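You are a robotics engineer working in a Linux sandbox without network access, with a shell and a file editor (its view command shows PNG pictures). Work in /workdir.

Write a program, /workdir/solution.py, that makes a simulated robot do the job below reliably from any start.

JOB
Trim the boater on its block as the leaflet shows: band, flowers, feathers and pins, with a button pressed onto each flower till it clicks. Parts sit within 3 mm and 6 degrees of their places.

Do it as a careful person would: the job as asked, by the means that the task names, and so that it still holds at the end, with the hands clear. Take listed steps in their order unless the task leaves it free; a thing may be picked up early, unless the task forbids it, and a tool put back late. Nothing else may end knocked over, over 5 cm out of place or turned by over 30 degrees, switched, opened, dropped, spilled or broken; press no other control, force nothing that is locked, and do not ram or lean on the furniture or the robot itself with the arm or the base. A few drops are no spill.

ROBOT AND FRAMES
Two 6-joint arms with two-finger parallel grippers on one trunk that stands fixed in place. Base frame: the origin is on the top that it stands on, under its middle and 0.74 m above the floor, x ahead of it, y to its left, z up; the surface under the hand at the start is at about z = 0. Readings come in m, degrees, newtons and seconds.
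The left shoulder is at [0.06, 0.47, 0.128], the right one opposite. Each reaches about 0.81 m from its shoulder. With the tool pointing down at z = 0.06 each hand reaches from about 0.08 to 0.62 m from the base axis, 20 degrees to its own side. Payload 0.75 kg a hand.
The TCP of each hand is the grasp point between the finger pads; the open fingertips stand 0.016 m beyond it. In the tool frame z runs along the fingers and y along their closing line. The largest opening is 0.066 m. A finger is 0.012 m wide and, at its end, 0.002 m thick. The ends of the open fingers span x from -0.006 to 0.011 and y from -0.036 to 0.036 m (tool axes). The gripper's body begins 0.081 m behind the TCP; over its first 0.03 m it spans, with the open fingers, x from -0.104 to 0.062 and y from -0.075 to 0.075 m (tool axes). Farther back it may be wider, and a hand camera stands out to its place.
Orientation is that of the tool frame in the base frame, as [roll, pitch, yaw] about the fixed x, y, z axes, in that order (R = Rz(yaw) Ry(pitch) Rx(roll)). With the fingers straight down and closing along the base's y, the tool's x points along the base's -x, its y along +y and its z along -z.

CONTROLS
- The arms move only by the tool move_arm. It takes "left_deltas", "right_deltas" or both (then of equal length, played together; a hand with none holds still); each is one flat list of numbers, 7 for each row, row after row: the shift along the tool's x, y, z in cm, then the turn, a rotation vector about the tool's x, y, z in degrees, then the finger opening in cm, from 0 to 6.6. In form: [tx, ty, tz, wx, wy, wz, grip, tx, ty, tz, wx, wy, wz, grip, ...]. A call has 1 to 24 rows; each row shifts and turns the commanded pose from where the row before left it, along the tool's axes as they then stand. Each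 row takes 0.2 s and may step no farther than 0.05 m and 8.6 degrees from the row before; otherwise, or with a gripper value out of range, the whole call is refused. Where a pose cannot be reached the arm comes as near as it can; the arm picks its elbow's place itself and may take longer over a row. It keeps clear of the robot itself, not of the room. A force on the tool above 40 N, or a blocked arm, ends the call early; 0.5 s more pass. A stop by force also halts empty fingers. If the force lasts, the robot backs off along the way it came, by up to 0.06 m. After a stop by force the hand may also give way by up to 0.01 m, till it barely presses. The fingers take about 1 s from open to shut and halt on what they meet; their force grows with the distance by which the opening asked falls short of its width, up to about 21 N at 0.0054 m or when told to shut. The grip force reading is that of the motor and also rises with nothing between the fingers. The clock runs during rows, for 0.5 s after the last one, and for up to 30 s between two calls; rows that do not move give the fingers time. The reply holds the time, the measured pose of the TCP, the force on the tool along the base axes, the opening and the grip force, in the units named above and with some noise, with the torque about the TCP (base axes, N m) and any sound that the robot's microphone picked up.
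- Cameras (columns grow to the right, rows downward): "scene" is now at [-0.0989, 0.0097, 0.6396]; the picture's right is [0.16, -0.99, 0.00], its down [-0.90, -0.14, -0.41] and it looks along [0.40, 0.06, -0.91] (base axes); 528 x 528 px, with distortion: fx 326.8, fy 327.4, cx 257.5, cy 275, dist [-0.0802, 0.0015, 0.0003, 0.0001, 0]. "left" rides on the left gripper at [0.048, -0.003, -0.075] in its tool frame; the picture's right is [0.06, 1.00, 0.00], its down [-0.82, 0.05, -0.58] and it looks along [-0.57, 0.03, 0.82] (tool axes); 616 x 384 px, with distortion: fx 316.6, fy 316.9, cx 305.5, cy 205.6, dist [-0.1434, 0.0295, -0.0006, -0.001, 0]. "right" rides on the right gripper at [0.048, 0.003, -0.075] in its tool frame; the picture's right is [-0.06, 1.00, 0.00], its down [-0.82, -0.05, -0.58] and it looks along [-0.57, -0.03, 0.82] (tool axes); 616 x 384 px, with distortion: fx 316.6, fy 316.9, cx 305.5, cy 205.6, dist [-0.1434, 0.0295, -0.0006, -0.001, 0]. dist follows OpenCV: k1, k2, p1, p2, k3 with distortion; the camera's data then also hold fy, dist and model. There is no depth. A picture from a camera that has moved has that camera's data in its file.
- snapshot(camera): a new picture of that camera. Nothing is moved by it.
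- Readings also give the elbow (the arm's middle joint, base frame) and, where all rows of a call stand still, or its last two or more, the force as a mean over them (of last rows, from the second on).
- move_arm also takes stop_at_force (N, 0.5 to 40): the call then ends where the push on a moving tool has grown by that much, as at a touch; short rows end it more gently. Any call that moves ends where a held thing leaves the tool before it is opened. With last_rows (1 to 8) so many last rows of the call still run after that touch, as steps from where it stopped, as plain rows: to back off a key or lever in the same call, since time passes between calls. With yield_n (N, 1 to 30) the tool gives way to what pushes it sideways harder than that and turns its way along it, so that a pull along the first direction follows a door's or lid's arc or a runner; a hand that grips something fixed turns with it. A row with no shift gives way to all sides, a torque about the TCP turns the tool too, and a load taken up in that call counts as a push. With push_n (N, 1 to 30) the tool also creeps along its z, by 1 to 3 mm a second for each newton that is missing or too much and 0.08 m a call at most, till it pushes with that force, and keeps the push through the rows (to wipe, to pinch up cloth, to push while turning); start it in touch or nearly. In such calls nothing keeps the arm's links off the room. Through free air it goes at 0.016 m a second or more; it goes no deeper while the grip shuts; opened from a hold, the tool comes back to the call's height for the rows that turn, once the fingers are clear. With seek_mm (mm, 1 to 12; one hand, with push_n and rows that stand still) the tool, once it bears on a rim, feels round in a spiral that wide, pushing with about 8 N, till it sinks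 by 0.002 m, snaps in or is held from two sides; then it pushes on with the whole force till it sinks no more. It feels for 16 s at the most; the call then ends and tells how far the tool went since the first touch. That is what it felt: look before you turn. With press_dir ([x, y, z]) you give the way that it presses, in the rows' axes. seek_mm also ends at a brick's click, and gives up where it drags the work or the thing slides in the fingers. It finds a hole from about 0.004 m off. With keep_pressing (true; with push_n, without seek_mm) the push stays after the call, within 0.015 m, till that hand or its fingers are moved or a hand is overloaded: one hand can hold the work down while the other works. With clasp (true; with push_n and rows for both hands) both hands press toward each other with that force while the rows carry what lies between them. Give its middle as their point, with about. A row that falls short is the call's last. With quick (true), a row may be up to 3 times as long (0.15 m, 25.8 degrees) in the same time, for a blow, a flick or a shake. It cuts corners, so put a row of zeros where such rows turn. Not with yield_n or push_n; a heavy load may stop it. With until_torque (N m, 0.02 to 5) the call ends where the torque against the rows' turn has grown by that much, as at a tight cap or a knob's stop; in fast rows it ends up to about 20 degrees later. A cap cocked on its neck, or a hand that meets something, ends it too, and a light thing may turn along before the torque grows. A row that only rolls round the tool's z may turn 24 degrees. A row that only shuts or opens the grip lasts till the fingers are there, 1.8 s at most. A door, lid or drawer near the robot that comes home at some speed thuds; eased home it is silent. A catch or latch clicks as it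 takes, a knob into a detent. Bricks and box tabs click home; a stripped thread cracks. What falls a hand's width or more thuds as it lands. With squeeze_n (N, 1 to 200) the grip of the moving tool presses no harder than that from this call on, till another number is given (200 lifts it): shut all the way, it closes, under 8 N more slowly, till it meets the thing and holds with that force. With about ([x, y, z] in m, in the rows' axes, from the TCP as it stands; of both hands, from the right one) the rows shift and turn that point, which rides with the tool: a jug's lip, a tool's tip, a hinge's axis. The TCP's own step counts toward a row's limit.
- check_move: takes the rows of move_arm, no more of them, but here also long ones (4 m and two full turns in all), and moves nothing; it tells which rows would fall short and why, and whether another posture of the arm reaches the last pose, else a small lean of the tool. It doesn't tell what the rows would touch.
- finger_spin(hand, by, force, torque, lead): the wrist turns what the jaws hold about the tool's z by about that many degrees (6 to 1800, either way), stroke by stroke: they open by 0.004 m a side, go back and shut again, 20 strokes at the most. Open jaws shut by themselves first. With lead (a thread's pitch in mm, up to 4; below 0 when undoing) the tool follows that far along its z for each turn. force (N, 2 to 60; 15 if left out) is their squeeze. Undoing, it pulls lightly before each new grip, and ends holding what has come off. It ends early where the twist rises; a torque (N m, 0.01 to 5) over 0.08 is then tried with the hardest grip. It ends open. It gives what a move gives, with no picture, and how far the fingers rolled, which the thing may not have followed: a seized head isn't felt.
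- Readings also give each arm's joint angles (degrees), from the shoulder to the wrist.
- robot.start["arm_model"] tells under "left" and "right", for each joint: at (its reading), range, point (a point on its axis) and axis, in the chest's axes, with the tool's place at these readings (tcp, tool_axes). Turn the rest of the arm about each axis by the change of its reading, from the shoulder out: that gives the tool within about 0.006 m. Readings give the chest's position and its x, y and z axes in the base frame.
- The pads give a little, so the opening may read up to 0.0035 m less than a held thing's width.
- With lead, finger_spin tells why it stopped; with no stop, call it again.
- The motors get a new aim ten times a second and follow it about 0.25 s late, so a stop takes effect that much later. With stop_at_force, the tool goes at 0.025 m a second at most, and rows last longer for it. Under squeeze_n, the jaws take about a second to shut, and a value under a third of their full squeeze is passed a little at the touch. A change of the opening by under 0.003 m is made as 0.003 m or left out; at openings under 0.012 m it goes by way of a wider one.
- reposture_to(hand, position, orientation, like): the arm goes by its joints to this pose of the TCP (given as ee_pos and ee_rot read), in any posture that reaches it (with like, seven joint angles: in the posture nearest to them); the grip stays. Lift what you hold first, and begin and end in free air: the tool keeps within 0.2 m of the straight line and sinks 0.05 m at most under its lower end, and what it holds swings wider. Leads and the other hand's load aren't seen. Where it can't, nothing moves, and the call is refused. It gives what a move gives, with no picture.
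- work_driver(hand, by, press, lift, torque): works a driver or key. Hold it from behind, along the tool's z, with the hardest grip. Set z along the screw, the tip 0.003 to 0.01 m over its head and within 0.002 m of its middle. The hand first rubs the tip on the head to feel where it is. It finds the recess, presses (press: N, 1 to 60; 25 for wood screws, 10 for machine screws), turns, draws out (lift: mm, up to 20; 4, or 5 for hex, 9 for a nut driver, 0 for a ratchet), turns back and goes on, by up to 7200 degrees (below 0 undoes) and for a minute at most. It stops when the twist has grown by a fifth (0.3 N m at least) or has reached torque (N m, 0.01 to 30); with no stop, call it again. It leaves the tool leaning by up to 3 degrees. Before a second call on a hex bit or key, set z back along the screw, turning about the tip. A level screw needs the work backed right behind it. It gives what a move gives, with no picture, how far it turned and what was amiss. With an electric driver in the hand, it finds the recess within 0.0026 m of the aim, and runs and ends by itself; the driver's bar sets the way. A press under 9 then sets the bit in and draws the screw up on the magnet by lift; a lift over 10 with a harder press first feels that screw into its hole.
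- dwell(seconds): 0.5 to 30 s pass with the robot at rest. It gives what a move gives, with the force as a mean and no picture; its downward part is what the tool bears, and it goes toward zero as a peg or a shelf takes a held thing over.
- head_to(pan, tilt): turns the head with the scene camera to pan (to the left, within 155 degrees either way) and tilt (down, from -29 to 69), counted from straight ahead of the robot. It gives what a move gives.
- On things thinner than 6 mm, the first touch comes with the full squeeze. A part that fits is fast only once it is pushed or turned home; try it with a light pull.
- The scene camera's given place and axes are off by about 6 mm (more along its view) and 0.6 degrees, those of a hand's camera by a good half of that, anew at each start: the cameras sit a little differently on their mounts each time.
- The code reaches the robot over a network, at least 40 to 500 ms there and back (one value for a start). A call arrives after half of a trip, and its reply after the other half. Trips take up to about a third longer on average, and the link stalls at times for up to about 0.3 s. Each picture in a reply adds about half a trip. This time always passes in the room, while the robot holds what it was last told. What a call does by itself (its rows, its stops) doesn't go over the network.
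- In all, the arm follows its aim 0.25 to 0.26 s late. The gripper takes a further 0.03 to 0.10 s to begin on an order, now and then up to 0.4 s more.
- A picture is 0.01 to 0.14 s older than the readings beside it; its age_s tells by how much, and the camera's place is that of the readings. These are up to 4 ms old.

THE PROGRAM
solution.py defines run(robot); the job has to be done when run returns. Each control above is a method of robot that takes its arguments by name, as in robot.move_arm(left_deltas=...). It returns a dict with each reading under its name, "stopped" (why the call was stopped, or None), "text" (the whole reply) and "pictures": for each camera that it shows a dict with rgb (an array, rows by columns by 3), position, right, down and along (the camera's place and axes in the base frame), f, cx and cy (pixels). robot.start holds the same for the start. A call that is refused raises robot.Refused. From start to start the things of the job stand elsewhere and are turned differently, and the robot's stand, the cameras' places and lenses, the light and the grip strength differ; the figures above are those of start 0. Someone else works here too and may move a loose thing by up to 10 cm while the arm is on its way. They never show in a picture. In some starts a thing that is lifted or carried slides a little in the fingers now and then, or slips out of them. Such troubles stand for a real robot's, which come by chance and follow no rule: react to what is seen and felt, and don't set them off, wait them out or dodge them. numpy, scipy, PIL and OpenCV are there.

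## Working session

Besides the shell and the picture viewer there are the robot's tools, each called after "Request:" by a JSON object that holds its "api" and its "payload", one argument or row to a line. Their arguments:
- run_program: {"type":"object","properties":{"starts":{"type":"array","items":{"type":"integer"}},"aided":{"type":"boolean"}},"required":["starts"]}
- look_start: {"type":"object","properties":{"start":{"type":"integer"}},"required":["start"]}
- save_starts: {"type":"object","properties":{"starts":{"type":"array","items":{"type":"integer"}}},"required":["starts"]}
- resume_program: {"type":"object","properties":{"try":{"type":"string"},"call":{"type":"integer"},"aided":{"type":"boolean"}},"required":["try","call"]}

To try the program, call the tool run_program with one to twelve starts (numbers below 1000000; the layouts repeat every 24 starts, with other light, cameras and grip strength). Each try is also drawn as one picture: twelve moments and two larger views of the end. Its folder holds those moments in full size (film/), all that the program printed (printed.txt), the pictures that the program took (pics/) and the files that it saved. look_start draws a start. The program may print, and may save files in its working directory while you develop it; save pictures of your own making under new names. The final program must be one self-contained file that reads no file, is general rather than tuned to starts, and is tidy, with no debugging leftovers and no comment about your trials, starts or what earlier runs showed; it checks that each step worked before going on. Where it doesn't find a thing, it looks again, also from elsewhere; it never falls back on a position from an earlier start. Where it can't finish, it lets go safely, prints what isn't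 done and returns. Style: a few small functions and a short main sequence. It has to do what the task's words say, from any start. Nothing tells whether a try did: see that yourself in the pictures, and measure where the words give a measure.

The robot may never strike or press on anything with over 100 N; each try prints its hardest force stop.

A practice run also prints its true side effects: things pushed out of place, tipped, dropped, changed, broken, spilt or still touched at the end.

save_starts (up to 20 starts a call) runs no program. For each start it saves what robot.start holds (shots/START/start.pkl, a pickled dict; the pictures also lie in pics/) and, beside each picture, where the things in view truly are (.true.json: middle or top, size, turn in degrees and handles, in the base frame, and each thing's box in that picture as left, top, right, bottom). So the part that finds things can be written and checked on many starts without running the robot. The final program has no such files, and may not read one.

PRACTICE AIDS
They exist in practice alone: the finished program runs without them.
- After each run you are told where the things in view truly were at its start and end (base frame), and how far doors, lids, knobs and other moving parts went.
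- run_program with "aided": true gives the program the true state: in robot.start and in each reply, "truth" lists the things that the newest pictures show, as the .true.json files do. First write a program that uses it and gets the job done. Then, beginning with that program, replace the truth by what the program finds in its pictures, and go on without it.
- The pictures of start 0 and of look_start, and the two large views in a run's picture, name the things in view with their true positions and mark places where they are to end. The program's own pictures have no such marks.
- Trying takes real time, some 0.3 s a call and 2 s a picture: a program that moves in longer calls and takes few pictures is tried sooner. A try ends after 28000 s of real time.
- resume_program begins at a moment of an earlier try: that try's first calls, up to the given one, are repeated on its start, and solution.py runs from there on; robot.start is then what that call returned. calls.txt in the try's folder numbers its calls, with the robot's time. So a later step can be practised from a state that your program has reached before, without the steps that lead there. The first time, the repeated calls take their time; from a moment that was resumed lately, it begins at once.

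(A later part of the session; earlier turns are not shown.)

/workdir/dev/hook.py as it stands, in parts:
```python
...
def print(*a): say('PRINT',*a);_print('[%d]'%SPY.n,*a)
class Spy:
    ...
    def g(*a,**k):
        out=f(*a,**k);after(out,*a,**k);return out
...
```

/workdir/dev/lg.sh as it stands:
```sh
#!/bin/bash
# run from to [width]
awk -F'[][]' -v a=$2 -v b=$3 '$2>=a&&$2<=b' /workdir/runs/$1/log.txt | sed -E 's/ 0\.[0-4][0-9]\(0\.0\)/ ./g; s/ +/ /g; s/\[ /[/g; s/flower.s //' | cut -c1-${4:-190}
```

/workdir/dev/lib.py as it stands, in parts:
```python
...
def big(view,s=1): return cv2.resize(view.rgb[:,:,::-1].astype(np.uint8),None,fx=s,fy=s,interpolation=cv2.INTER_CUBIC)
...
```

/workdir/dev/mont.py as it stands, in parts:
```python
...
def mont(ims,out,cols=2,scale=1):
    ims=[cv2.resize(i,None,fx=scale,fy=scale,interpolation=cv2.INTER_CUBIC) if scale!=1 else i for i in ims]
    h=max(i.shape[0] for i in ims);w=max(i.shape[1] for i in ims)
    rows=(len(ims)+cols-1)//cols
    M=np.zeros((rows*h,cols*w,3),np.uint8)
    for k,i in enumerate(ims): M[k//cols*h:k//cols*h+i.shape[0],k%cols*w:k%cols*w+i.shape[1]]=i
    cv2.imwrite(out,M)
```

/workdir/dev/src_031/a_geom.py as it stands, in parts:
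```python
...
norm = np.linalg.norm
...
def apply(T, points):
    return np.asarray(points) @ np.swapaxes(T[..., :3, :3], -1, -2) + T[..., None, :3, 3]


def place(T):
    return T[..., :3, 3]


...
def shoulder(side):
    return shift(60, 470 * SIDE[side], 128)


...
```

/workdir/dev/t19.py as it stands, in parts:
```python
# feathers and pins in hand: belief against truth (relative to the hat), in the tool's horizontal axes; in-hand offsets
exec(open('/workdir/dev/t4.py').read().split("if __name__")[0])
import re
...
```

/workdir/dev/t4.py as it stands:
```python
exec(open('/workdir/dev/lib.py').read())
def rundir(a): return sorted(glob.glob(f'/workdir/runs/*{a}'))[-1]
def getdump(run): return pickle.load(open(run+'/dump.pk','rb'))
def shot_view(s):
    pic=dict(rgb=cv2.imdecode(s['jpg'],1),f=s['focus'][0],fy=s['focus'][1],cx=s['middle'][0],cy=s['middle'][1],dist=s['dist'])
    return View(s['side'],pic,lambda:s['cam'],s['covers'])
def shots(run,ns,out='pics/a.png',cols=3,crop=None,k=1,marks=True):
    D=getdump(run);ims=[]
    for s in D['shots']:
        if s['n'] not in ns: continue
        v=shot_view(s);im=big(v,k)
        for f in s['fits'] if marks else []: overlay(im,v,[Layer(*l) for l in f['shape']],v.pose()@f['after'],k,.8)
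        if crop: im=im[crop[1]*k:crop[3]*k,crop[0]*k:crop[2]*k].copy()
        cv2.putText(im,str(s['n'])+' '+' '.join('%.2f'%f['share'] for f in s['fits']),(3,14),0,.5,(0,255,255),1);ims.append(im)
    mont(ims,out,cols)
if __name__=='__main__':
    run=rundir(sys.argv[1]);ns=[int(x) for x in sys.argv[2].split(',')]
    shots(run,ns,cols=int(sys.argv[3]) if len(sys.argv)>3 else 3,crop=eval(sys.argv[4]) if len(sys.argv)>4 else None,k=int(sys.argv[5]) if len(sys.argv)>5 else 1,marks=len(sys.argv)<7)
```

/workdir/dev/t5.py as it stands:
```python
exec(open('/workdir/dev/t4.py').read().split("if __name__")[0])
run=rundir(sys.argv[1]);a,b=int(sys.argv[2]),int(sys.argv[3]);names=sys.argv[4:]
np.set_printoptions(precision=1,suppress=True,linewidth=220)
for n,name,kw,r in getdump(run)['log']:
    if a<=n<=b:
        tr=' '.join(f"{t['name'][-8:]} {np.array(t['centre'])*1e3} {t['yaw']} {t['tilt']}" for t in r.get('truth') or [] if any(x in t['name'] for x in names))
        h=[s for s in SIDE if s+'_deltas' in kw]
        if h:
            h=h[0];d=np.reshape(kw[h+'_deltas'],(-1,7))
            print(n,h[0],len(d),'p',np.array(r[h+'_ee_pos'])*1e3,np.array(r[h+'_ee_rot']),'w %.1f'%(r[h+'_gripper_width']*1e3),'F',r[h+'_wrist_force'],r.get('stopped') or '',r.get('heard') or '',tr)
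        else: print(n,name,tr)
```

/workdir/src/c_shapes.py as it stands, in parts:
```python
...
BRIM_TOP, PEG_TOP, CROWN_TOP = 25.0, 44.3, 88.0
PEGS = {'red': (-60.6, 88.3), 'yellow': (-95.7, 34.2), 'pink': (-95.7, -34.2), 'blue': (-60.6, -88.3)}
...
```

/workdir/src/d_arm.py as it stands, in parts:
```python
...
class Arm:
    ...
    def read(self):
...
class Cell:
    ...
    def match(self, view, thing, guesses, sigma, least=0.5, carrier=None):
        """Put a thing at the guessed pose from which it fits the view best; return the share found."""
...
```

```bash
cd /workdir && dev/lg.sh 032_start128 365 435 210 | sed 's/ [01]\.[0-9][0-9]([0-9.]*)//g'; python3 dev/t5.py 032_start128 378 389 button | sed -E 's/s button \[ ?[0-9]+\. +-[0-9]+\. +7\.\] [-0-9.]+ 0//g' | cut -c1-200
```

```text
[365] descend left 1.4 [-0.6 -0.1 -1.3 -0.2 -0.8 0. ] [3.5, 14.1, 0.7]
[366] hold r yellow button [248.5 101.1 57.3] yaw 30.0 tilt 0.8 TRUE [248. 104. 63.] -102.0 1 | in hand [0.5 -0.1 -0. -0.2 0.4 -0.3] w17.0
[369] descend left 1.6 [0.1 -0.2 -1.7 -0.2 -0.6 0.1] [-3.1, -9.8, -2.1]
[370] hold r yellow button [247.6 100.7 50.7] yaw 30.1 tilt 0.7 TRUE [248. 103. 56.] -102.0 1 | in hand [0.5 -0. 0. -0.2 0.4 -0.3] w17.0
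[376] descend left 1.1 [-1.7 -0.1 -0.7 -0.8 -0.8 0.4] [0.1, 1.3, 4.3]
[377] hold r . yellow button [249.4 102.6 40.4] yaw 29.9 tilt 1.2 TRUE [249. 105. 47.] -93.0 29 | in hand [1.1 0.2 0.5 -0.3 0.4 -0
[389] rest . yellow button [247.4 100.9 36.8] yaw 30.4 tilt 0.0 TRUE [276. 126. 34.] -69.0 90 off [0. 0. 0. -0. 0. 0.]
[389] let go hat [342. 70. 55.] -89.0 0 band [343. 65. 38.] -89.0 0
[391] rest . yellow button [247.1 100.6 36.8] yaw 30.5 tilt 0.1 TRUE [276. 126. 34.] -69.0 90 off [0. 0. 0. -0. -0. 0.]
[393] rest . yellow button [247.3 100.7 36.7] yaw 30.5 tilt 0.0 TRUE [276. 126. 34.] -69.0 90 off [0. 0. 0. -0. 0. 0.]
[397] rest . yellow button [247.4 100.9 36.5] yaw 30.4 tilt 0.1 TRUE [276. 126. 34.] -69.0 90 off [-0. -0. -0. -0. 0. 0.]
[397] PRINT the yellow button is not where it was; trying again
[399] rest yellow flower [247.1 100.6 25. ] yaw 30.9 tilt 0.9 TRUE [246. 103. 31.] 151.0 0 off [-0.4 -0.3 0.6 -0.4 -0.7 0.4]
[399] inspected yellow flower True
[402] survey hath(343,67) holh(434,401) eas0(489,-602) eas1(676,356) eas2(494,-117) yelb(375,-94) pinb(465,-248) blub?
[402] GRIP yellow button right 1 7.3
[404] first r . . . . yellow button [376.1 -91.1 0. ] yaw -17.9 tilt 0.0 TRUE [375. -89. 7.] -58.0 0
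[404] GRIP yellow button right 1 6.5
[406] glance r . . . yellow button [375.8 -90.8 -0. ] yaw -19.6 tilt 0.0 TRUE [375. -89. 7.] -58.0 0
[411] descend left -1.2 [1. 0.2 0.9 0.2 0.1 -0.2] [-2.0, -3.3, 0.7]
[412] closed 17.0 [-0.6 0. 1.1 0. 0.2 -0. ]
[415] hold r . . yellow button [367.7 -101.4 67.8] yaw 70.5 tilt 0.9 TRUE [367. -99. 75.] -54.0 1 | in hand [-0.4 -0.1 1.3 0. 0.2 -0. ] w16.7
[419] hold r yellow button [246.4 102.7 75.9] yaw 30.8 tilt 0.8 TRUE [246. 105. 82.] -93.0 1 | in hand [-0.4 0.2 1.3 0. 0.2 -0. ] w16.7
[421] descend left 0.9 [0.7 -0.4 -1.1 0.3 0. 0.1] [3.4, 15.4, 0.6]
[422] hold r yellow button [247.2 100.2 56.8] yaw 30.3 tilt 0.3 TRUE [247. 103. 63.] -94.0 1 | in hand [-0.3 -0. 1.3 0. 0.3 -0. ] w16.7
[427] descend left 1.5 [0.3 -0.5 -1.6 -0.2 -0. 0.1] [-0.2, -1.2, -2.7]
[428] hold r . yellow button [247.1 100.7 50.4] yaw 30.5 tilt 0.2 TRUE [247. 103. 57.] -94.0 0 | in hand [-0.2 -0. 1.4 0. 0.3 -0. ] w16.7
[434] descend left 2.5 [-2.1 -0.6 -2. -1.2 -0.3 0.2] [-1.3, -3.2, 2.6]
[435] hold r . . . yellow button [249. 102.6 41.4] yaw 30.5 tilt 1.3 TRUE [249. 104. 49.] -78.0 34 | in hand [0.3 0.5 2.1 0. 0.3 -0. ] w16.3
378 r 3 p [255.3  98.8  59.3] [-177.5   14.9 -143.9] w 17.0 F [-3.2, -12.1, 7.3]    s button [249. 105.  47.] -93.0 29  s button [281. 158.  44.] -173.0 0
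379 r 3 p [255.3  98.5  58.9] [-177.6   14.9 -144. ] w 17.0 F [3.1, 10.8, 14.4]    s button [249. 105.  47.] -93.0 29  s button [281. 158.  44.] -173.0 0
380 r 3 p [253.5  97.4  52.3] [-177.8   13.4 -144.1] w 16.3 F [0.3, -3.7, 13.5]    s button [248. 104.  47.] -86.0 20  s button [281. 158.  44.] -172.0 0
381 r 3 p [252.9  95.8  51.1] [-178.    13.2 -144.2] w 16.0 F [5.6, 15.4, 13.1]    s button [248. 102.  46.] -84.0 18  s button [280. 157.  44.] -172.0 0
382 r 3 p [252.9  95.5  51. ] [-178.5   12.6 -144.8] w 16.0 F [1.6, -3.4, 13.7]    s button [248. 102.  46.] -85.0 19  s button [280. 157.  44.] -172.0 0
383 r 3 p [252.   95.1  50.7] [-178.5   12.2 -145. ] w 16.0 F [5.5, 12.9, 19.8]    s button [246. 101.  45.] -83.0 5  s button [280. 157.  44.] -171.0 0
384 r 4 p [253.2  98.7  58.8] [-179.    12.9 -145. ] w 16.0 F [-2.6, -8.6, -2.0]    s button [247. 104.  53.] -83.0 4  s button [280. 157.  44.] -172.0 0
385 r 5 p [253.9  98.3  56.7] [-179.    13.2 -144.9] w 16.7 F [3.8, 12.8, 0.7]    s button [248. 104.  52.] -83.0 4  s button [280. 157.  44.] -172.0 0
386 r 5 p [254.   98.3  56.9] [-179.    13.2 -145.1] w 27.5 F [1.3, 6.2, -0.5]    s button [276. 126.  34.] -69.0 90  s button [280. 157.  44.] -172.0 0
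387 r 3 p [254.5  97.9  62.2] [-178.9   13.1 -145.2] w 27.5 F [3.0, 7.2, -4.1]    s button [276. 126.  34.] -69.0 90  s button [280. 157.  44.] -172.0 0
388 r 6 p [249.   92.1 107.2] [-178.8   13.1 -145.6] w 27.5 F [0.3, 1.2, -4.7]    s button [276. 126.  34.] -69.0 90  s button [280. 157.  44.] -172.0 0
389 snapshot  s button [276. 126.  34.] -69.0 90  s button [280. 157.  44.] -172.0 0
```

```bash
cd /workdir && dev/lg.sh 032_start131 395 545 190 | sed 's/ [01]\.[0-9][0-9]([0-9.]*)//g' | grep -v "descend left -\?0"; for r in runs/032*; do echo -n "$r: "; grep -E "snap|click|pressed|let go" $r/log.txt | awk '/snap|click/{printf "S"} /pressed/{printf "P "} /let go/{printf "l"}'; echo; done
```

```text
[399] descend left -3.3 [-1.2 0.1 3.3 0. -0.2 -0.1] [0.0, 0.0, 7.3]
[400] hold r . pink button [193. -62.7 34.6] yaw -178.8 tilt 0.1 TRUE [197. -67. 45.] -104.0 1 | in hand [0.1 0.2 0.2 0. 0.4 0. ] 
[408] !! move_arm stopped in row 2 (right hand): the force on the tool passed its limit at 40 N (the reading
[412] rest . . . . pink button [191.9 -65. 36. ] yaw 31.6 tilt 0.4 TRUE [196. -70. 47.] -115.0 34 off [-2.5 0.2 0.8 0. -0. 0. ]
[412] let go hat [292. -30. 55.] -93.0 0 band [291. -35. 39.] -96.0 1
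[415] glance r . . . . pink button [191.7 -65.1 36.1] yaw 31.5 tilt 0.4 TRUE [196. -70. 47.] -115.0 34
[430] !! move_arm stopped in row 3 (right hand): the force on the tool passed its limit at 41 N (the reading
[430] PRINT the right arm was stopped: stopped in row 3 (right hand): the force on the tool passed its limit at 41 N (the readings are from after the stop); the commanded pose is now the mea
[436] rest pink flower [191.8 -54.8 24.1] yaw 18.8 tilt 0.9 TRUE [195. -59. 31.] 19.0 0 off [0.5 1.1 0.9 -0.2 -0.4 -8.5]
[436] inspected pink flower False
[436] GRIP pink flower left 0 3.5
[438] first l . pink flower [192. -54.6 24. ] yaw 18.7 tilt 1.0 TRUE [195. -59. 31.] 19.0 0
[438] GRIP pink flower left 0 3.8
[440] glance l . pink flower [192.1 -54.7 24. ] yaw 18.7 tilt 1.2 TRUE [195. -59. 31.] 19.0 0
[446] closed 38.4 [0.3 0. 2.2 0.3 -0. 0.1]
[449] hold l . . pink flower [191.6 -55.1 69.8] yaw 19.8 tilt 4.3 TRUE [195. -58. 76.] 19.0 4 | in hand [-0.8 -0.1 1.4 -3. -1. 1.1
[451] hold l . . pink flower [193.6 -55.6 73.5] yaw 27.4 tilt 0.7 TRUE [197. -59. 80.] 26.0 1 | in hand [-0.7 -0.1 1.5 -3.7 0.4 1.
[454] descend left -1.2 [-0.1 0.1 1.3 -0.3 0.2 0.2] [1.1, -5.0, 2.9]
[455] hold l . pink flower [192.1 -55.7 52.8] yaw 26.8 tilt 1.0 TRUE [195. -59. 59.] 26.0 1 | in hand [-1. -0.3 1.8 -3.4
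[459] descend left -2.5 [-0.5 -0.1 2.5 -0.8 -0.3 -0.2] [2.7, -9.5, 1.1]
[460] hold l . pink flower [192.4 -54.8 44.1] yaw 27.6 tilt 1.4 TRUE [196. -58. 50.] 27.0 1 | in hand [-1.1 -0.3 1.9 -3.
[464] descend left -1.8 [0.7 -0.2 1.7 -0.8 -0.4 -0.2] [2.1, -7.4, 3.5]
[465] hold l . . pink flower [191.7 -55.6 30.7] yaw 26.4 tilt 1.2 TRUE [195. -59. 37.] 27.0 1 | in hand [-1.1 -0.4 2. -4.1 -0.4 -0.3] w38.6
[469] rest . pink flower [192. -54.7 24.5] yaw 28.3 tilt 1.0 TRUE [194. -59. 31.] 28.0 0 off [0.1 0.9 1. -0.6 -0.5 0.7]
[469] let go hat [292. -30. 55.] -93.0 0 band [291. -35. 38.] -96.0 0
[471] rest . pink button [191.5 -55.7 35.5] yaw 27.5 tilt 0.4 TRUE [204. -89. 33.] 132.0 153 off [0. 0. 0. 0. -0. -0.]
[473] rest . pink button [191.4 -55.6 35.5] yaw 27.5 tilt 0.4 TRUE [204. -89. 33.] 132.0 153 off [-0. 0. -0. 0. -0. 0.]
[475] rest . pink button [191.6 -55.5 35.7] yaw 27.3 tilt 0.3 TRUE [204. -89. 33.] 132.0 153 off [-0. -0. 0. 0. 0. 0.]
[475] PRINT the pink button is not where it was; trying again
[478] rest pink flower [191.6 -54.8 24.3] yaw 28.0 tilt 1.0 TRUE [194. -59. 31.] 28.0 0 off [0.2 0.7 0.6 -0.8 -0.5 0.6]
[478] inspected pink flower True
[481] survey hath(289,-25) holh(374,268) eas0(446,-200) eas1(439,-696) eas2(622,264) pinb? blub?
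[483] survey hath(290,-27) holh(373,266) eas0(448,-200) eas1(441,-695) eas2(621,264) pinb(318,-170) blub?
[483] GRIP pink button right 6 11.6
[485] first r . . . . pink button [316.7 -165.6 -0. ] yaw 34.5 tilt 0.0 TRUE [318. -169. 7.] 140.0 0
[485] GRIP pink button right 6 16.4
[487] glance r . . . . pink button [316.7 -165.9 0.1] yaw 35.1 tilt 0.0 TRUE [318. -169. 7.] 140.0 0
[492] closed 17.0 [-0.1 -0. -0.2 -0.3 0.2 0.3]
[495] hold r . . . . pink button [320.5 -199.5 59.4] yaw 95.8 tilt 0.5 TRUE [322. -202. 66.] 141.0 0 | in hand [0. 0. -0.2 -0.3 0.2 0.3] w17.0
[500] hold r pink button [193.3 -60.8 75.3] yaw 27.9 tilt 0.4 TRUE [195. -64. 84.] 73.0 1 | in hand [0. 0.1 -0.2 -0.3 0.
[505] hold r . pink button [192.6 -57.3 55.8] yaw 27.7 tilt 0.1 TRUE [194. -60. 64.] 73.0 0 | in hand [0. 0. -0.2 -0.3 0.2 0.3] w1
[509] descend left -1.6 [-0.7 -0.6 1.4 0.2 0.1 -0.3] [0.4, 3.2, 0.6]
[510] hold r . . pink button [193.2 -56.3 46.7] yaw 27.6 tilt 0.3 TRUE [195. -59. 55.] 73.0 0 | in hand [0. -0. -0.2 -0.3 0.2 0.3] w17.0
[514] hold r pink button [193.4 -56.6 38. ] yaw 27.0 tilt 0.4 TRUE [195. -59. 46.] 72.0 0 | in hand [0.3 -0.3 -0.2 -0.3 
[526] rest . pink button [193.5 -58. 35.6] yaw 27.9 tilt 0.5 TRUE [195. -61. 45.] 92.0 0 off [0.7 0.9 0.2 0. -0. -0. ]
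[526] let go hat [292. -31. 55.] -92.0 0 band [291. -35. 38.] -95.0 0
[529] glance r . . pink button [193.3 -58.2 37.5] yaw 27.8 tilt 0.5 TRUE [195. -61. 45.] 92.0 0
[541] !! move_arm heard: snap
[543] pressed
runs/032_start123: lllllllSP lSP lSP lSP llllll
runs/032_start124: llllllllSP llSP lSP lSP lllll
runs/032_start125: ll
runs/032_start126: lllllllSllSP lSP lSP llllll
runs/032_start127: lllllllSP SlSlSllllllll
runs/032_start128: llllllllSP llllSP Sl
runs/032_start129: ll
runs/032_start130: lllllllSP llSP SllSP llllll
runs/032_start131: lllllllSP lSP lllSP 
runs/032_start58: lllllllSllSllSP Sllllll
```

```bash
cd /workdir && dev/lg.sh 032_start131 362 400 230; python3 dev/t5.py 032_start131 383 400 button 'pink f' boater| sed -E 's/s button \[ ?[0-9]+\. +-[0-9]+\. +7\.\] [-0-9.]+ 0//g; s/s button \[[^]]*44\.\] [-0-9.]+ 0//g; s/ +/ /g' | cut -c1-220
```

```text
[362] rest 1.00(0.1) 0.95(0.3) 0.86(0.1) 0.98(0.2) 0.93(0.7) 0.94(0.4) pink flower [194.3 -62.7 23.9] yaw 91.0 tilt 1.4 TRUE [197. -67. 31.] 31.0 0 off [-0.3 0. 0.2 -1.1 -0.6 59.7]
[362] inspected pink flower True
[362] GRIP pink button right 0 3.9
[366] first r 0.84(2.0) . . . . 0.92(0.4) 0.97(0.3) pink button [410.1 -301. 0. ] yaw -32.4 tilt 0.0 TRUE [413. -305. 7.] -137.0 0
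[366] GRIP pink button right 0 3.5
[368] first r 0.95(0.6) 1.00(0.8) . . . . 0.90(0.4) pink button [409.6 -300.8 0. ] yaw -9.7 tilt 0.0 TRUE [413. -305. 7.] -137.0 0
[368] GRIP pink button right 0 3.3
[370] glance r . . . . . . 1.00(0.5) pink button [409.8 -300.9 0. ] yaw -8.2 tilt 0.0 TRUE [413. -305. 7.] -137.0 0
[376] descend left 0.2 [0. 0.5 -0.2 -0.1 -0.5 0. ] [-1.1, -0.2, 1.7]
[377] closed 16.6 [-0.1 0. -0.1 0. 0.4 0. ]
[380] hold r 1.00(0.2) 1.00(0.4) . . . . 1.00(2.3) pink button [413.7 -299.6 71.4] yaw 142.3 tilt 0.8 TRUE [418. -304. 78.] -137.0 1 | in hand [-0.3 0.1 -0.2 0. 0.4 0. ] w16.6
[384] hold r 0.90(0.7) 0.97(1.1) 0.85(0.2) 0.97(0.3) 0.90(0.1) 1.00(0.2) 0.87(2.2) pink button [196.7 -64.5 74. ] yaw -178.7 tilt 1.0 TRUE [200. -69. 84.] -98.0 1 | in hand [-0.4 0. -0.2 0. 0.4 0. ] w16.6
[388] descend left -0.3 [-0.1 0.5 0.3 0. -0. 0.3] [0.6, 1.6, 3.3]
[389] hold r 0.91(0.1) 0.96(0.2) 0.93(0.1) 0.99(0.1) 0.88(0.0) 1.00(0.0) 0.90(4.2) pink button [194.1 -62.4 54.9] yaw -179.1 tilt 0.3 TRUE [198. -67. 64.] -98.0 1 | in hand [0.1 -0.2 0.1 0. 0.4 0. ] w16.6
[391] descend left 0.2 [0.3 0.3 -0.2 -0.1 0.3 -0.2] [-0.4, 1.2, 2.2]
[392] hold r 0.92(0.1) 0.92(0.1) 0.94(0.1) 0.96(0.1) 0.82(0.1) 1.00(0.0) 0.97(1.4) pink button [195.4 -62.9 48. ] yaw -178.7 tilt 0.5 TRUE [199. -68. 57.] -98.0 1 | in hand [-0.2 -0. -0.1 0. 0.4 0. ] w16.6
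[399] descend left -3.3 [-1.2 0.1 3.3 0. -0.2 -0.1] [0.0, 0.0, 7.3]
[400] hold r 0.90(0.2) 0.90(0.2) 0.94(0.1) 0.90(0.3) . 1.00(0.2) 0.93(3.7) pink button [193. -62.7 34.6] yaw -178.8 tilt 0.1 TRUE [197. -67. 45.] -104.0 1 | in hand [0.1 0.2 0.2 0. 0.4 0. ] w16.3
383 r 7 p [201.8 -63.7 90.4] [177.5 -5.7 3.6] w 16.6 F [-0.3, 0.9, 2.8] t flower [197. -67. 31.] 31.0 0 s button [200. -69. 84.] -98.0 1 n boater [293. -30. 55.] -89.0 0
384 snapshot t flower [197. -67. 31.] 31.0 0 s button [200. -69. 84.] -98.0 1 n boater [293. -30. 55.] -89.0 0
385 r 4 p [199.6 -62.2 81.3] [178.4 -5.2 3.8] w 16.6 F [-0.6, -0.3, 3.0] t flower [197. -67. 31.] 31.0 0 s button [198. -67. 75.] -98.0 1 n boater [293. -30. 55.] -89.0 0
386 r 4 p [199.4 -62. 76.8] [178.4 -5.2 3.9] w 16.6 F [0.7, 0.8, 3.2] t flower [197. -67. 31.] 31.0 0 s button [198. -67. 70.] -98.0 1 n boater [293. -30. 55.] -89.0 0
387 r 4 p [199.5 -62. 73.6] [178.3 -5.1 3.5] w 16.6 F [0.4, 0.9, 3.0] t flower [197. -67. 31.] 31.0 0 s button [198. -67. 67.] -98.0 1 n boater [293. -30. 55.] -89.0 0
388 r 3 p [199.1 -62.6 70.8] [178.4 -5.1 3.5] w 16.6 F [0.6, 1.6, 3.3] t flower [197. -67. 31.] 31.0 0 s button [198. -67. 64.] -98.0 1 n boater [293. -30. 55.] -89.0 0
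389 snapshot t flower [197. -67. 31.] 31.0 0 s button [198. -67. 64.] -98.0 1 n boater [293. -30. 55.] -89.0 0
390 r 4 p [199.1 -62. 67.3] [178.3 -5.1 3.9] w 16.6 F [0.2, 0.4, 4.3] t flower [197. -67. 31.] 31.0 0 s button [198. -67. 61.] -98.0 1 n boater [293. -30. 55.] -89.0 0
391 r 4 p [199.8 -62.9 64.1] [178.3 -5.3 4.1] w 16.6 F [-0.4, 1.2, 2.2] t flower [197. -67. 31.] 31.0 0 s button [199. -68. 57.] -98.0 1 n boater [293. -30. 55.] -89.0 0
392 snapshot t flower [197. -67. 31.] 31.0 0 s button [199. -68. 57.] -98.0 1 n boater [293. -30. 55.] -89.0 0
393 r 4 p [200.3 -61.7 58.8] [178.2 -5.3 3.9] w 16.6 F [1.7, 0.2, 3.5] t flower [197. -67. 31.] 31.0 0 s button [199. -67. 52.] -98.0 1 n boater [293. -30. 55.] -89.0 0
394 r 4 p [199.8 -61.7 58. ] [178.3 -5. 3.8] w 16.6 F [0.3, 2.9, 9.9] t flower [197. -67. 31.] 31.0 0 s button [199. -67. 51.] -98.0 1 n boater [293. -30. 55.] -89.0 0
395 r 4 p [199.8 -61.5 57.9] [178.7 -4.9 4. ] w 16.6 F [0.5, 0.2, 14.2] t flower [197. -67. 31.] 31.0 0 s button [199. -66. 51.] -98.0 1 n boater [293. -30. 55.] -89.0 0
396 r 4 p [200. -61.4 57.1] [178.9 -4.9 3.9] w 16.5 F [1.6, 1.3, 14.5] t flower [197. -67. 31.] 31.0 0 s button [199. -66. 51.] -101.0 4 n boater [293. -30. 55.] -89.0 0
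397 r 4 p [197.5 -62.8 50.3] [178.5 -4.4 4.4] w 16.3 F [1.9, 1.4, 9.3] t flower [196. -68. 31.] 31.0 0 s button [197. -67. 45.] -103.0 1 n boater [292. -31. 55.] -89.0 0
398 r 3 p [197.4 -62.8 50.2] [178.5 -4.4 4.1] w 16.3 F [-0.1, 3.3, 8.2] t flower [196. -68. 31.] 31.0 0 s button [197. -67. 45.] -104.0 1 n boater [292. -31. 55.] -89.0 0
399 r 3 p [197.5 -62.8 50.3] [178.4 -4.7 4.2] w 16.3 F [0.0, 0.0, 7.3] t flower [196. -68. 31.] 31.0 0 s button [197. -67. 45.] -104.0 1 n boater [292. -31. 55.] -89.0 0
400 snapshot t flower [196. -68. 31.] 31.0 0 s button [197. -67. 45.] -104.0 1 n boater [292. -31. 55.] -89.0 0
```

```bash
cd /workdir && cat > dev/t22.py <<'E'
# buttons entering: per call, height over the peg's top and sideways motion (radial, across) since the last look; believed offset at that look
exec(open('/workdir/dev/t4.py').read().split("if __name__")[0])
import re
rows=[]
for run in sorted(sum([glob.glob('/workdir/runs/'+r+'_start*') for r in sys.argv[1].split(',')],[])):
    if not os.path.exists(run+'/dump.pk'): continue
    D=getdump(run);R={n:r for n,_,_,r in D['log']};S={s['n']:s for s in D['shots']};H=[]
    for l in open(run+'/log.txt'):
        l=re.sub(r'\[ +','[',l)
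        m=re.match(r"\[(\d+)\]\s+hold (.) .* (\w+) flower's button \[(.*?)\] .*TRUE \[(.*?)\] (\S+) (\S+)",l)
        if m: H.append((int(m[1]),{'l':'left','r':'right'}[m[2]],m[3],np.array(m[4].split(),float),np.array(m[5].split(),float),int(m[7])))
    for a,b in zip(H,H[1:]):
        if 53<a[4][2]<61 and b[4][2]<a[4][2]-3 and b[0]-a[0]<25 and a[0] in S and S[a[0]]['fits']:
            side=a[1]
            def p(n):
                r=R[n];return np.array(r[side+'_ee_pos'])*1e3+Rotation.from_euler('xyz',r[side+'_ee_rot'],degrees=True).apply([3,0,16])
            hat=S[a[0]]['fits'][0]['world'];off=a[3]-apply(hat,[(*PEGS[a[2]],PEG_TOP)])[0]
            u=(p(a[0]-1)-place(shoulder(side)))[:2];u/=norm(u);M=np.array([u,[-u[1],u[0]]])
            seq=[np.r_[M@(off+p(n)-p(a[0]-1))[:2],(off+p(n)-p(a[0]-1))[2]] for n in [a[0]-1]+list(range(a[0]+1,b[0]))]
            seq=np.array(seq);k=np.argmax(seq[:,2]<0.5)
            rows.append((*seq[0],*seq[k],b[5]))
            if len(sys.argv)>2 or b[5]>6 or b[0]-a[0]>7: print(run[-8:],a[0],side[0],'t%d'%b[5],' '.join('%.1f,%.1f,%.1f'%tuple(x) for x in seq[:6]))
R=np.array(rows);print(len(R),R.mean(0),R.std(0))
E
python3 dev/t22.py 030,031,032
```

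```text
start114 466 r t7 -0.4,-0.6,5.8 0.6,-0.5,1.2 1.4,-0.5,1.1 2.0,-0.7,0.8 2.0,-0.7,0.6 2.0,-0.8,0.5
start114 477 r t8 -1.6,0.6,9.0 -0.7,-0.2,5.2 -0.3,-0.2,4.8
start114 480 r t8 -0.2,-0.1,4.9 -0.1,-0.3,0.8 0.4,0.5,-2.5 -0.4,0.7,-5.0
start115 459 r t39 0.2,0.1,4.8 -0.0,0.1,0.8 0.7,0.2,0.4 2.0,-0.8,-0.7 2.2,-2.2,-1.8 1.1,-3.9,-5.0
start115 476 r t41 -0.2,0.4,4.9 1.2,0.5,1.3 0.3,0.2,-1.9 1.3,-1.3,-6.6 0.9,-1.7,-6.6 0.9,-2.0,-6.3
start111 365 l t13 0.6,-0.0,4.9 0.9,0.2,1.8 1.9,0.4,1.2 2.5,0.4,0.9 2.5,0.5,-0.0 2.5,0.7,0.1
start111 382 l t11 0.1,-0.7,4.8 -0.2,0.4,0.7 0.5,-0.0,-2.6 -0.0,-0.3,-4.8
start111 444 l t179 0.4,-0.3,5.1 -0.4,-0.2,1.1 0.4,-0.2,0.9 1.8,-0.3,1.0 2.2,-0.3,1.1
start111 502 l t179 -0.4,0.8,6.3 0.2,0.7,2.9 1.1,0.8,2.6 2.5,0.6,2.8 2.2,0.6,2.9
start111 512 l t179 -1.5,0.3,9.1 -0.6,0.8,4.3 -1.2,0.7,4.3 0.0,0.6,4.1
start111 572 l t179 -0.3,0.5,4.9 0.9,-0.3,1.7 1.4,-0.4,1.6 1.7,-0.4,1.5 1.9,-0.4,1.6
start111 582 l t179 -1.2,-0.1,11.0 -1.1,-0.0,6.8 0.7,0.2,6.2
start111 585 l t179 0.8,-0.4,6.0 0.8,-0.0,2.2 0.9,0.1,1.3 1.3,0.1,1.2 1.6,0.2,1.2 1.7,0.3,1.3
start111 643 l t179 0.0,-0.1,4.7 0.2,0.1,1.4 1.1,-0.2,1.6 1.9,-0.2,1.6 2.2,-0.1,1.7
start111 655 l t179 -0.3,-0.1,6.6 0.1,-0.1,1.5 0.7,0.0,1.5 1.6,0.0,1.5 1.9,0.2,1.6
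start111 708 l t179 -0.1,-0.2,5.9 0.4,-0.3,1.9 1.3,-0.5,1.8 2.2,-0.4,1.8 2.5,-0.3,1.9
start111 718 l t180 -1.1,-0.5,9.8 0.6,-0.2,5.6 0.3,0.2,5.2
start111 721 l t179 0.2,0.0,5.4 -0.5,0.1,1.9 0.6,0.2,2.0 2.1,0.4,1.7 2.6,0.6,1.9
start111 858 l t179 0.5,0.7,6.6 0.4,0.8,2.2 0.9,0.8,2.1 1.7,0.6,2.3 1.9,0.7,2.4
start111 874 l t179 0.6,-0.4,6.0 -0.4,1.1,1.7 0.1,1.1,1.7 1.3,1.0,1.6 0.4,0.8,2.0
start111 951 l t180 -1.6,-0.6,9.4 -0.8,-0.4,5.5 -0.5,-0.2,5.3
start113 319 l t7 -0.1,0.1,5.6 -0.2,0.1,1.1 -0.4,-0.4,-2.7 0.3,-0.1,-4.9
start113 425 r t15 -1.0,2.2,7.3 -0.6,0.5,1.2 -0.1,0.4,0.2 0.4,0.2,0.0 1.9,-0.7,-0.5 3.2,-1.8,-1.9
start113 442 r t17 0.8,-0.9,4.5 0.5,-0.7,0.5 -0.4,-0.8,-2.7 -0.5,-0.0,-4.7
start123 400 r t10 -0.6,-0.4,5.9 0.8,-0.7,1.5 1.8,-1.0,0.3 1.9,-1.1,-0.1 -0.7,0.6,-6.3
start127 346 r t1 -1.6,-0.2,10.5 0.5,-0.4,10.2 0.8,0.3,7.0 0.5,0.5,5.5 -0.5,-0.5,4.7 0.1,-0.8,1.7
start128 370 r t29 -0.3,-0.1,6.7 1.0,-0.5,3.1 1.7,-0.9,1.6 2.4,-1.8,0.0 1.2,-1.1,-4.2 1.2,-1.2,-4.2
start128 428 r t34 -0.6,0.0,6.6 0.5,-0.5,1.7 0.5,-0.6,1.8 1.8,-1.2,0.6 2.3,-2.0,-0.6 0.9,-1.3,-3.0
start128 480 l t39 -0.3,-0.5,4.1 0.4,0.1,0.5 -0.4,2.0,-3.4 -0.2,1.5,-5.3 -0.2,1.5,-5.4 0.0,1.4,-5.3
start131 392 r t1 -0.2,-0.9,5.1 1.0,-1.0,-0.2 0.8,-0.5,-1.0 1.1,-0.3,-1.1 1.3,-0.4,-1.9 -0.9,1.5,-8.7
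_start58 401 r t8 0.1,0.4,6.7 1.2,-0.5,2.0 0.7,0.3,0.2 0.4,0.4,-0.1 0.2,0.6,-4.5
119 [-0.2  0.1  5.8  0.   0.1  0.3 23.9] [ 0.6  0.5  1.6  0.7  0.6  3.8 57.2]
```

```bash
cd /workdir && cat dev/t15.py; python3 dev/t15.py 031 button | tail -5;  python3 dev/t15.py 032 button | tail -5
```

```text
# error of a held part against its seat at the last look above the entry: along the sight, across it, height
exec(open('/workdir/dev/t4.py').read().split("if __name__")[0])
import re
np.set_printoptions(precision=1,suppress=True,linewidth=220)
kind=sys.argv[2];rows=[]
MIDZ={'flower':5.5,'button':7}[kind];ENT={'flower':44.3,'button':44.3}[kind]
for run in sorted(sum([glob.glob('/workdir/runs/'+r+'_start*') for r in sys.argv[1].split(',')],[])):
    D=getdump(run);hats={};h=None
    for n,_,_,r in D['log']:
        h=([t for t in r.get('truth') or [] if 'boater' in t['name']] or [h])[0];hats[n]=h
    S={s['n']:s for s in D['shots']};closed=None;first=True
    for l in open(run+'/log.txt'):
        l=re.sub(r'\[ +','[',l);nums=lambda s:np.array(s.split(),float)
        m=re.match(r'\[(\d+)\]\s+closed (\S+) \[(.*)\]',l)
        if m: closed=nums(m[3]);first=True
        m=re.match(r'\[(\d+)\]\s+hold .* %s \[(.*?)\] yaw (\S+) tilt (\S+) TRUE \[(.*?)\] (\S+) (\S+) \| in hand \[(.*?)\] w(\S+)'%kind,l)
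        if m and first and ENT<nums(m[2])[2]<ENT+6:
            first=False;n=int(m[1]);s=S[n];H=s['fits'][0]['world'];Ht=shift(*np.array(hats[n]['centre'][:2])*1e3)@turn('z',hats[n]['yaw']+90)
            b=nums(m[2])+(0,0,MIDZ);t=nums(m[5])
            if norm(b-t)>15 or norm((b-place(H))[:2])>125: continue
            e=H[:3,:3]@(apply(inv(H),[b])[0]-apply(inv(Ht),[t])[0]);u=s['cam'][:2,2]/norm(s['cam'][:2,2])
            d=nums(m[8])-closed
            rows.append((e[:2]@u,u[0]*e[1]-u[1]*e[0],e[2],d[2],closed[2],float(m[9])))
R=np.array(rows);print(len(R),'along, across, z, dz seen, z at closing, width\nmean',R.mean(0),'sd',R.std(0));np.set_printoptions(precision=2);print(np.corrcoef(R.T)[:3])
print('slope along~dz',np.polyfit(R[:,3],R[:,0],1),'z~dz',np.polyfit(R[:,3],R[:,2],1),'worst',np.sort(np.hypot(R[:,0],R[:,1]))[-6:])
mean [ 0.2  0.3  1.2  0.   0.4 16.6] sd [1.  0.8 0.9 0.3 0.6 0.3]
[[ 1.   -0.28 -0.12  0.65 -0.07  0.02]
 [-0.28  1.    0.12 -0.27  0.29 -0.16]
 [-0.12  0.12  1.    0.05  0.19 -0.21]]
slope along~dz [2.47 0.09] z~dz [0.18 1.17] worst [1.85 1.89 1.92 2.07 2.42 2.51]
mean [-0.3 -0.1  0.4  0.  -0.1 16.6] sd [0.7 1.1 1.3 0.3 1.2 0.5]
[[ 1.   -0.05 -0.1   0.41  0.09 -0.05]
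 [-0.05  1.    0.58 -0.21 -0.07 -0.46]
 [-0.1   0.58  1.   -0.37 -0.15 -0.62]]
slope along~dz [ 0.9  -0.29] z~dz [-1.53  0.44] worst [1.68 1.69 1.7  2.06 2.5  2.97]
```

```bash
cd /workdir && cat >> dev/t22.py <<'E'
for q in SEQ: pass
free=np.array([(a[2],a[2]-b[2]) for q in SEQ for a,b in zip(q,q[1:]) if a[2]>-3])
for lo,hi in ((3.5,12),(2.5,3.5),(1.5,2.5),(0.5,1.5),(-0.5,0.5),(-3,-0.5)):
    k=(free[:,0]>lo)&(free[:,0]<=hi);print(lo,hi,k.sum(),np.histogram(free[k,1],[-9,.3,.8,1.3,2,3,4,5,20])[0])
E
sed -i 's/^rows=\[\]/rows=[];SEQ=[]/; s/            rows.append((\*seq\[0\]/            SEQ+=[seq]*(b[5]<90);rows.append((*seq[0]/; s/if len(sys.argv)>2 or b\[5\]>6 or b\[0\]-a\[0\]>7:/if len(sys.argv)>2:/' dev/t22.py; python3 dev/t22.py 028,030,031,032
```

```text
150 [-1.4  1.3  6.1 -1.   1.7  0.6 19.3] [15.1 27.6  2.   9.3 14.6  4.6 51.8]
3.5 12 157 [ 5  7  3  4 15 36 43 42]
2.5 3.5 13 [1 0 0 1 4 5 1 1]
1.5 2.5 26 [5 2 3 3 3 2 4 4]
0.5 1.5 59 [10  2  7  3  7 22  6  2]
-0.5 0.5 54 [ 4  2  2  4 11 15 13  3]
-3 -0.5 80 [ 4  0  4  8 28 26  6  4]
```

```bash
cd /workdir && python3 - <<'E'
exec(open('dev/t4.py').read().split("if __name__")[0])
for r,a,b in (('032_start125',127,181),('032_start131',545,591),('032_start129',119,135)):
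    print(r,[(s['n'],s['side'][0]) for s in getdump(rundir(r))['shots'] if a<s['n']<b])
E
```

```text
032_start125 [(132, 's'), (134, 's'), (136, 's'), (138, 's'), (141, 'r'), (143, 'r'), (145, 'r'), (147, 'r'), (150, 'l'), (152, 'l'), (154, 'l'), (167, 'r'), (169, 'r'), (171, 'r'), (174, 'l'), (176, 'l'), (180, 'l')]
032_start131 [(548, 'r'), (552, 's'), (554, 's'), (556, 's'), (558, 's'), (561, 'r'), (563, 'r'), (565, 'r'), (567, 'r'), (570, 'l'), (572, 'l'), (574, 'l'), (584, 'r'), (586, 'r')]
032_start129 [(124, 's'), (127, 'l'), (131, 's'), (134, 'l')]
```

```bash
cd /workdir && python3 - <<'E'
exec(open('dev/t4.py').read().split("if __name__")[0])
ims=[]
for r,ns in (('032_start125',(132,141,143)),('032_start131',(552,561,563)),('032_start129',(131,127,134))):
    for s in getdump(rundir(r))['shots']:
        if s['n'] in ns:
            im=big(shot_view(s));ims.append(im[40:424,:528] if s['side']=='scene' else im[:,44:572])
mont(ims,'pics/a.png',3)
E
```

```text
(no output)
```

View /workdir/pics/a.png

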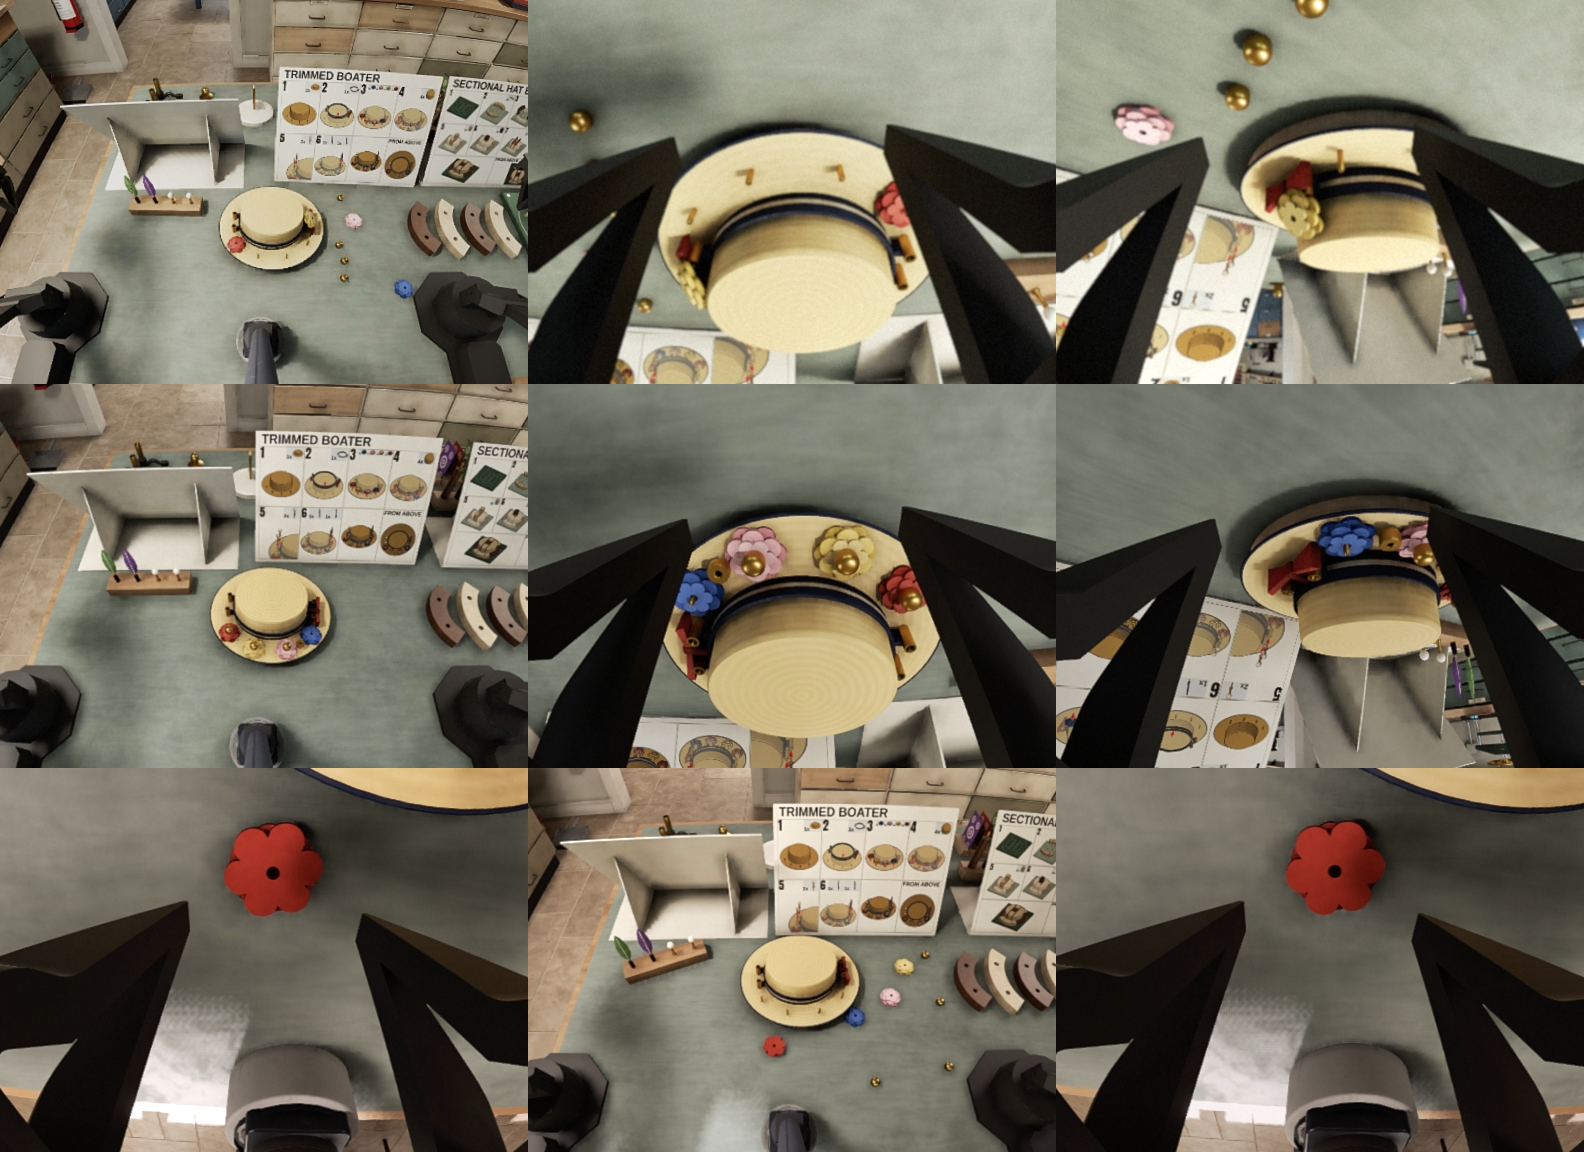

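```bash
cd /workdir && python3 - <<'E'
exec(open('dev/t4.py').read().split("if __name__")[0])
import re
for f in sorted(glob.glob('runs/*/log.txt')):
    L=open(f).read();run=os.path.dirname(f)
    for m in re.finditer(r'^\[(\d+)\]\s+!! move_arm (stopped in row \d+).{0,20}held thing left',L,re.M):
        n=int(m[1]);g=re.findall(r'GRIP (.*?) (left|right)',L[:m.start()])[-1];c=re.findall(r'\[(\d+)\]\s+closed',L[:m.start()])
        try: R={k:r for k,_,_,r in getdump(run)['log']}
        except Exception: print(run,n,g,len(c));continue
        p=lambda k:np.array(R[k][g[1]+'_ee_pos'])*1e3
        nxt=[t for k in range(n,n+12) for t in R[k].get('truth') or [] if g[0].split()[0] in t['name']][-1:]
        print(run[5:],n,g,'lift no',len(c),m[2],'calls since',n-int(c[-1]),'t %.0f'%(R[n]['time']-R[int(c[-1])]['time']),'clock',R[n]['time'],p(int(c[-1])),p(n),[(t['centre'],t['tilt']) for t in nxt])
E
```

```text
020_start49 73 ('band', 'left') lift no 1 stopped in row 19 calls since 36 t 57 clock 150.9 [ 47.3 213.1  26. ] [289.3  61.4 134.5] [([0.292, -0.033, 0.038], 0)]
020_start52 67 ('band', 'left') lift no 1 stopped in row 16 calls since 36 t 67 clock 156.0 [278.1 552.6  23.7] [339.2 219.  113.8] [([0.342, 0.116, 0.038], 0)]
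020_start57 168 ('band', 'left') lift no 2 stopped in row 3 calls since 109 t 166 clock 299.0 [218.  126.3  25.1] [339.2  77.5  43. ] [([0.342, -0.036, 0.038], 0)]
027_start104 153 ('yellow flower', 'left') lift no 4 stopped in row 7 calls since 2 t 4 clock 272.8 [134.3 -12.2  18.5] [131.8 -14.9  83.3] [([0.133, -0.01, 0.006], 0)]
027_start61 77 ('band', 'left') lift no 2 stopped in row 6 calls since 2 t 3 clock 168.1 [189.2 146.4  20.9] [190.5 143.8  90.4] [([0.094, 0.128, 0.013], 0)]
028_start61 222 ('blue flower', 'right') lift no 6 stopped in row 9 calls since 4 t 6 clock 368.0 [  62.9 -220.1   18. ] [ 232.7 -131.4   91.4] [([0.176, -0.153, 0.006], 180)]
031_start119 36 ('band', 'left') lift no 1 stopped in row 1 calls since 4 t 6 clock 94.2 [222.  348.1  24. ] [225.4 344.  101.1] [([0.214, 0.209, 0.013], 0)]
032_start125 127 ('yellow flower', 'right') lift no 3 stopped in row 13 calls since 5 t 10 clock 263.8 [ 270.9 -358.9   19. ] [251.4 -56.7 124.4] [([0.283, -0.124, 0.066], 51)]
032_start129 119 ('red flower', 'right') lift no 3 stopped in row 19 calls since 5 t 10 clock 215.1 [ 214.5 -357.6   22.3] [274.7  29.  107.9] [([0.178, 0.029, 0.006], 180)]
032_start130 198 ('pink flower', 'right') lift no 4 stopped in row 4 calls since 2 t 4 clock 447.9 [ 432.3 -196.8   15.5] [ 431.3 -198.    57.9] [([0.426, -0.194, 0.006], 0)]
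```

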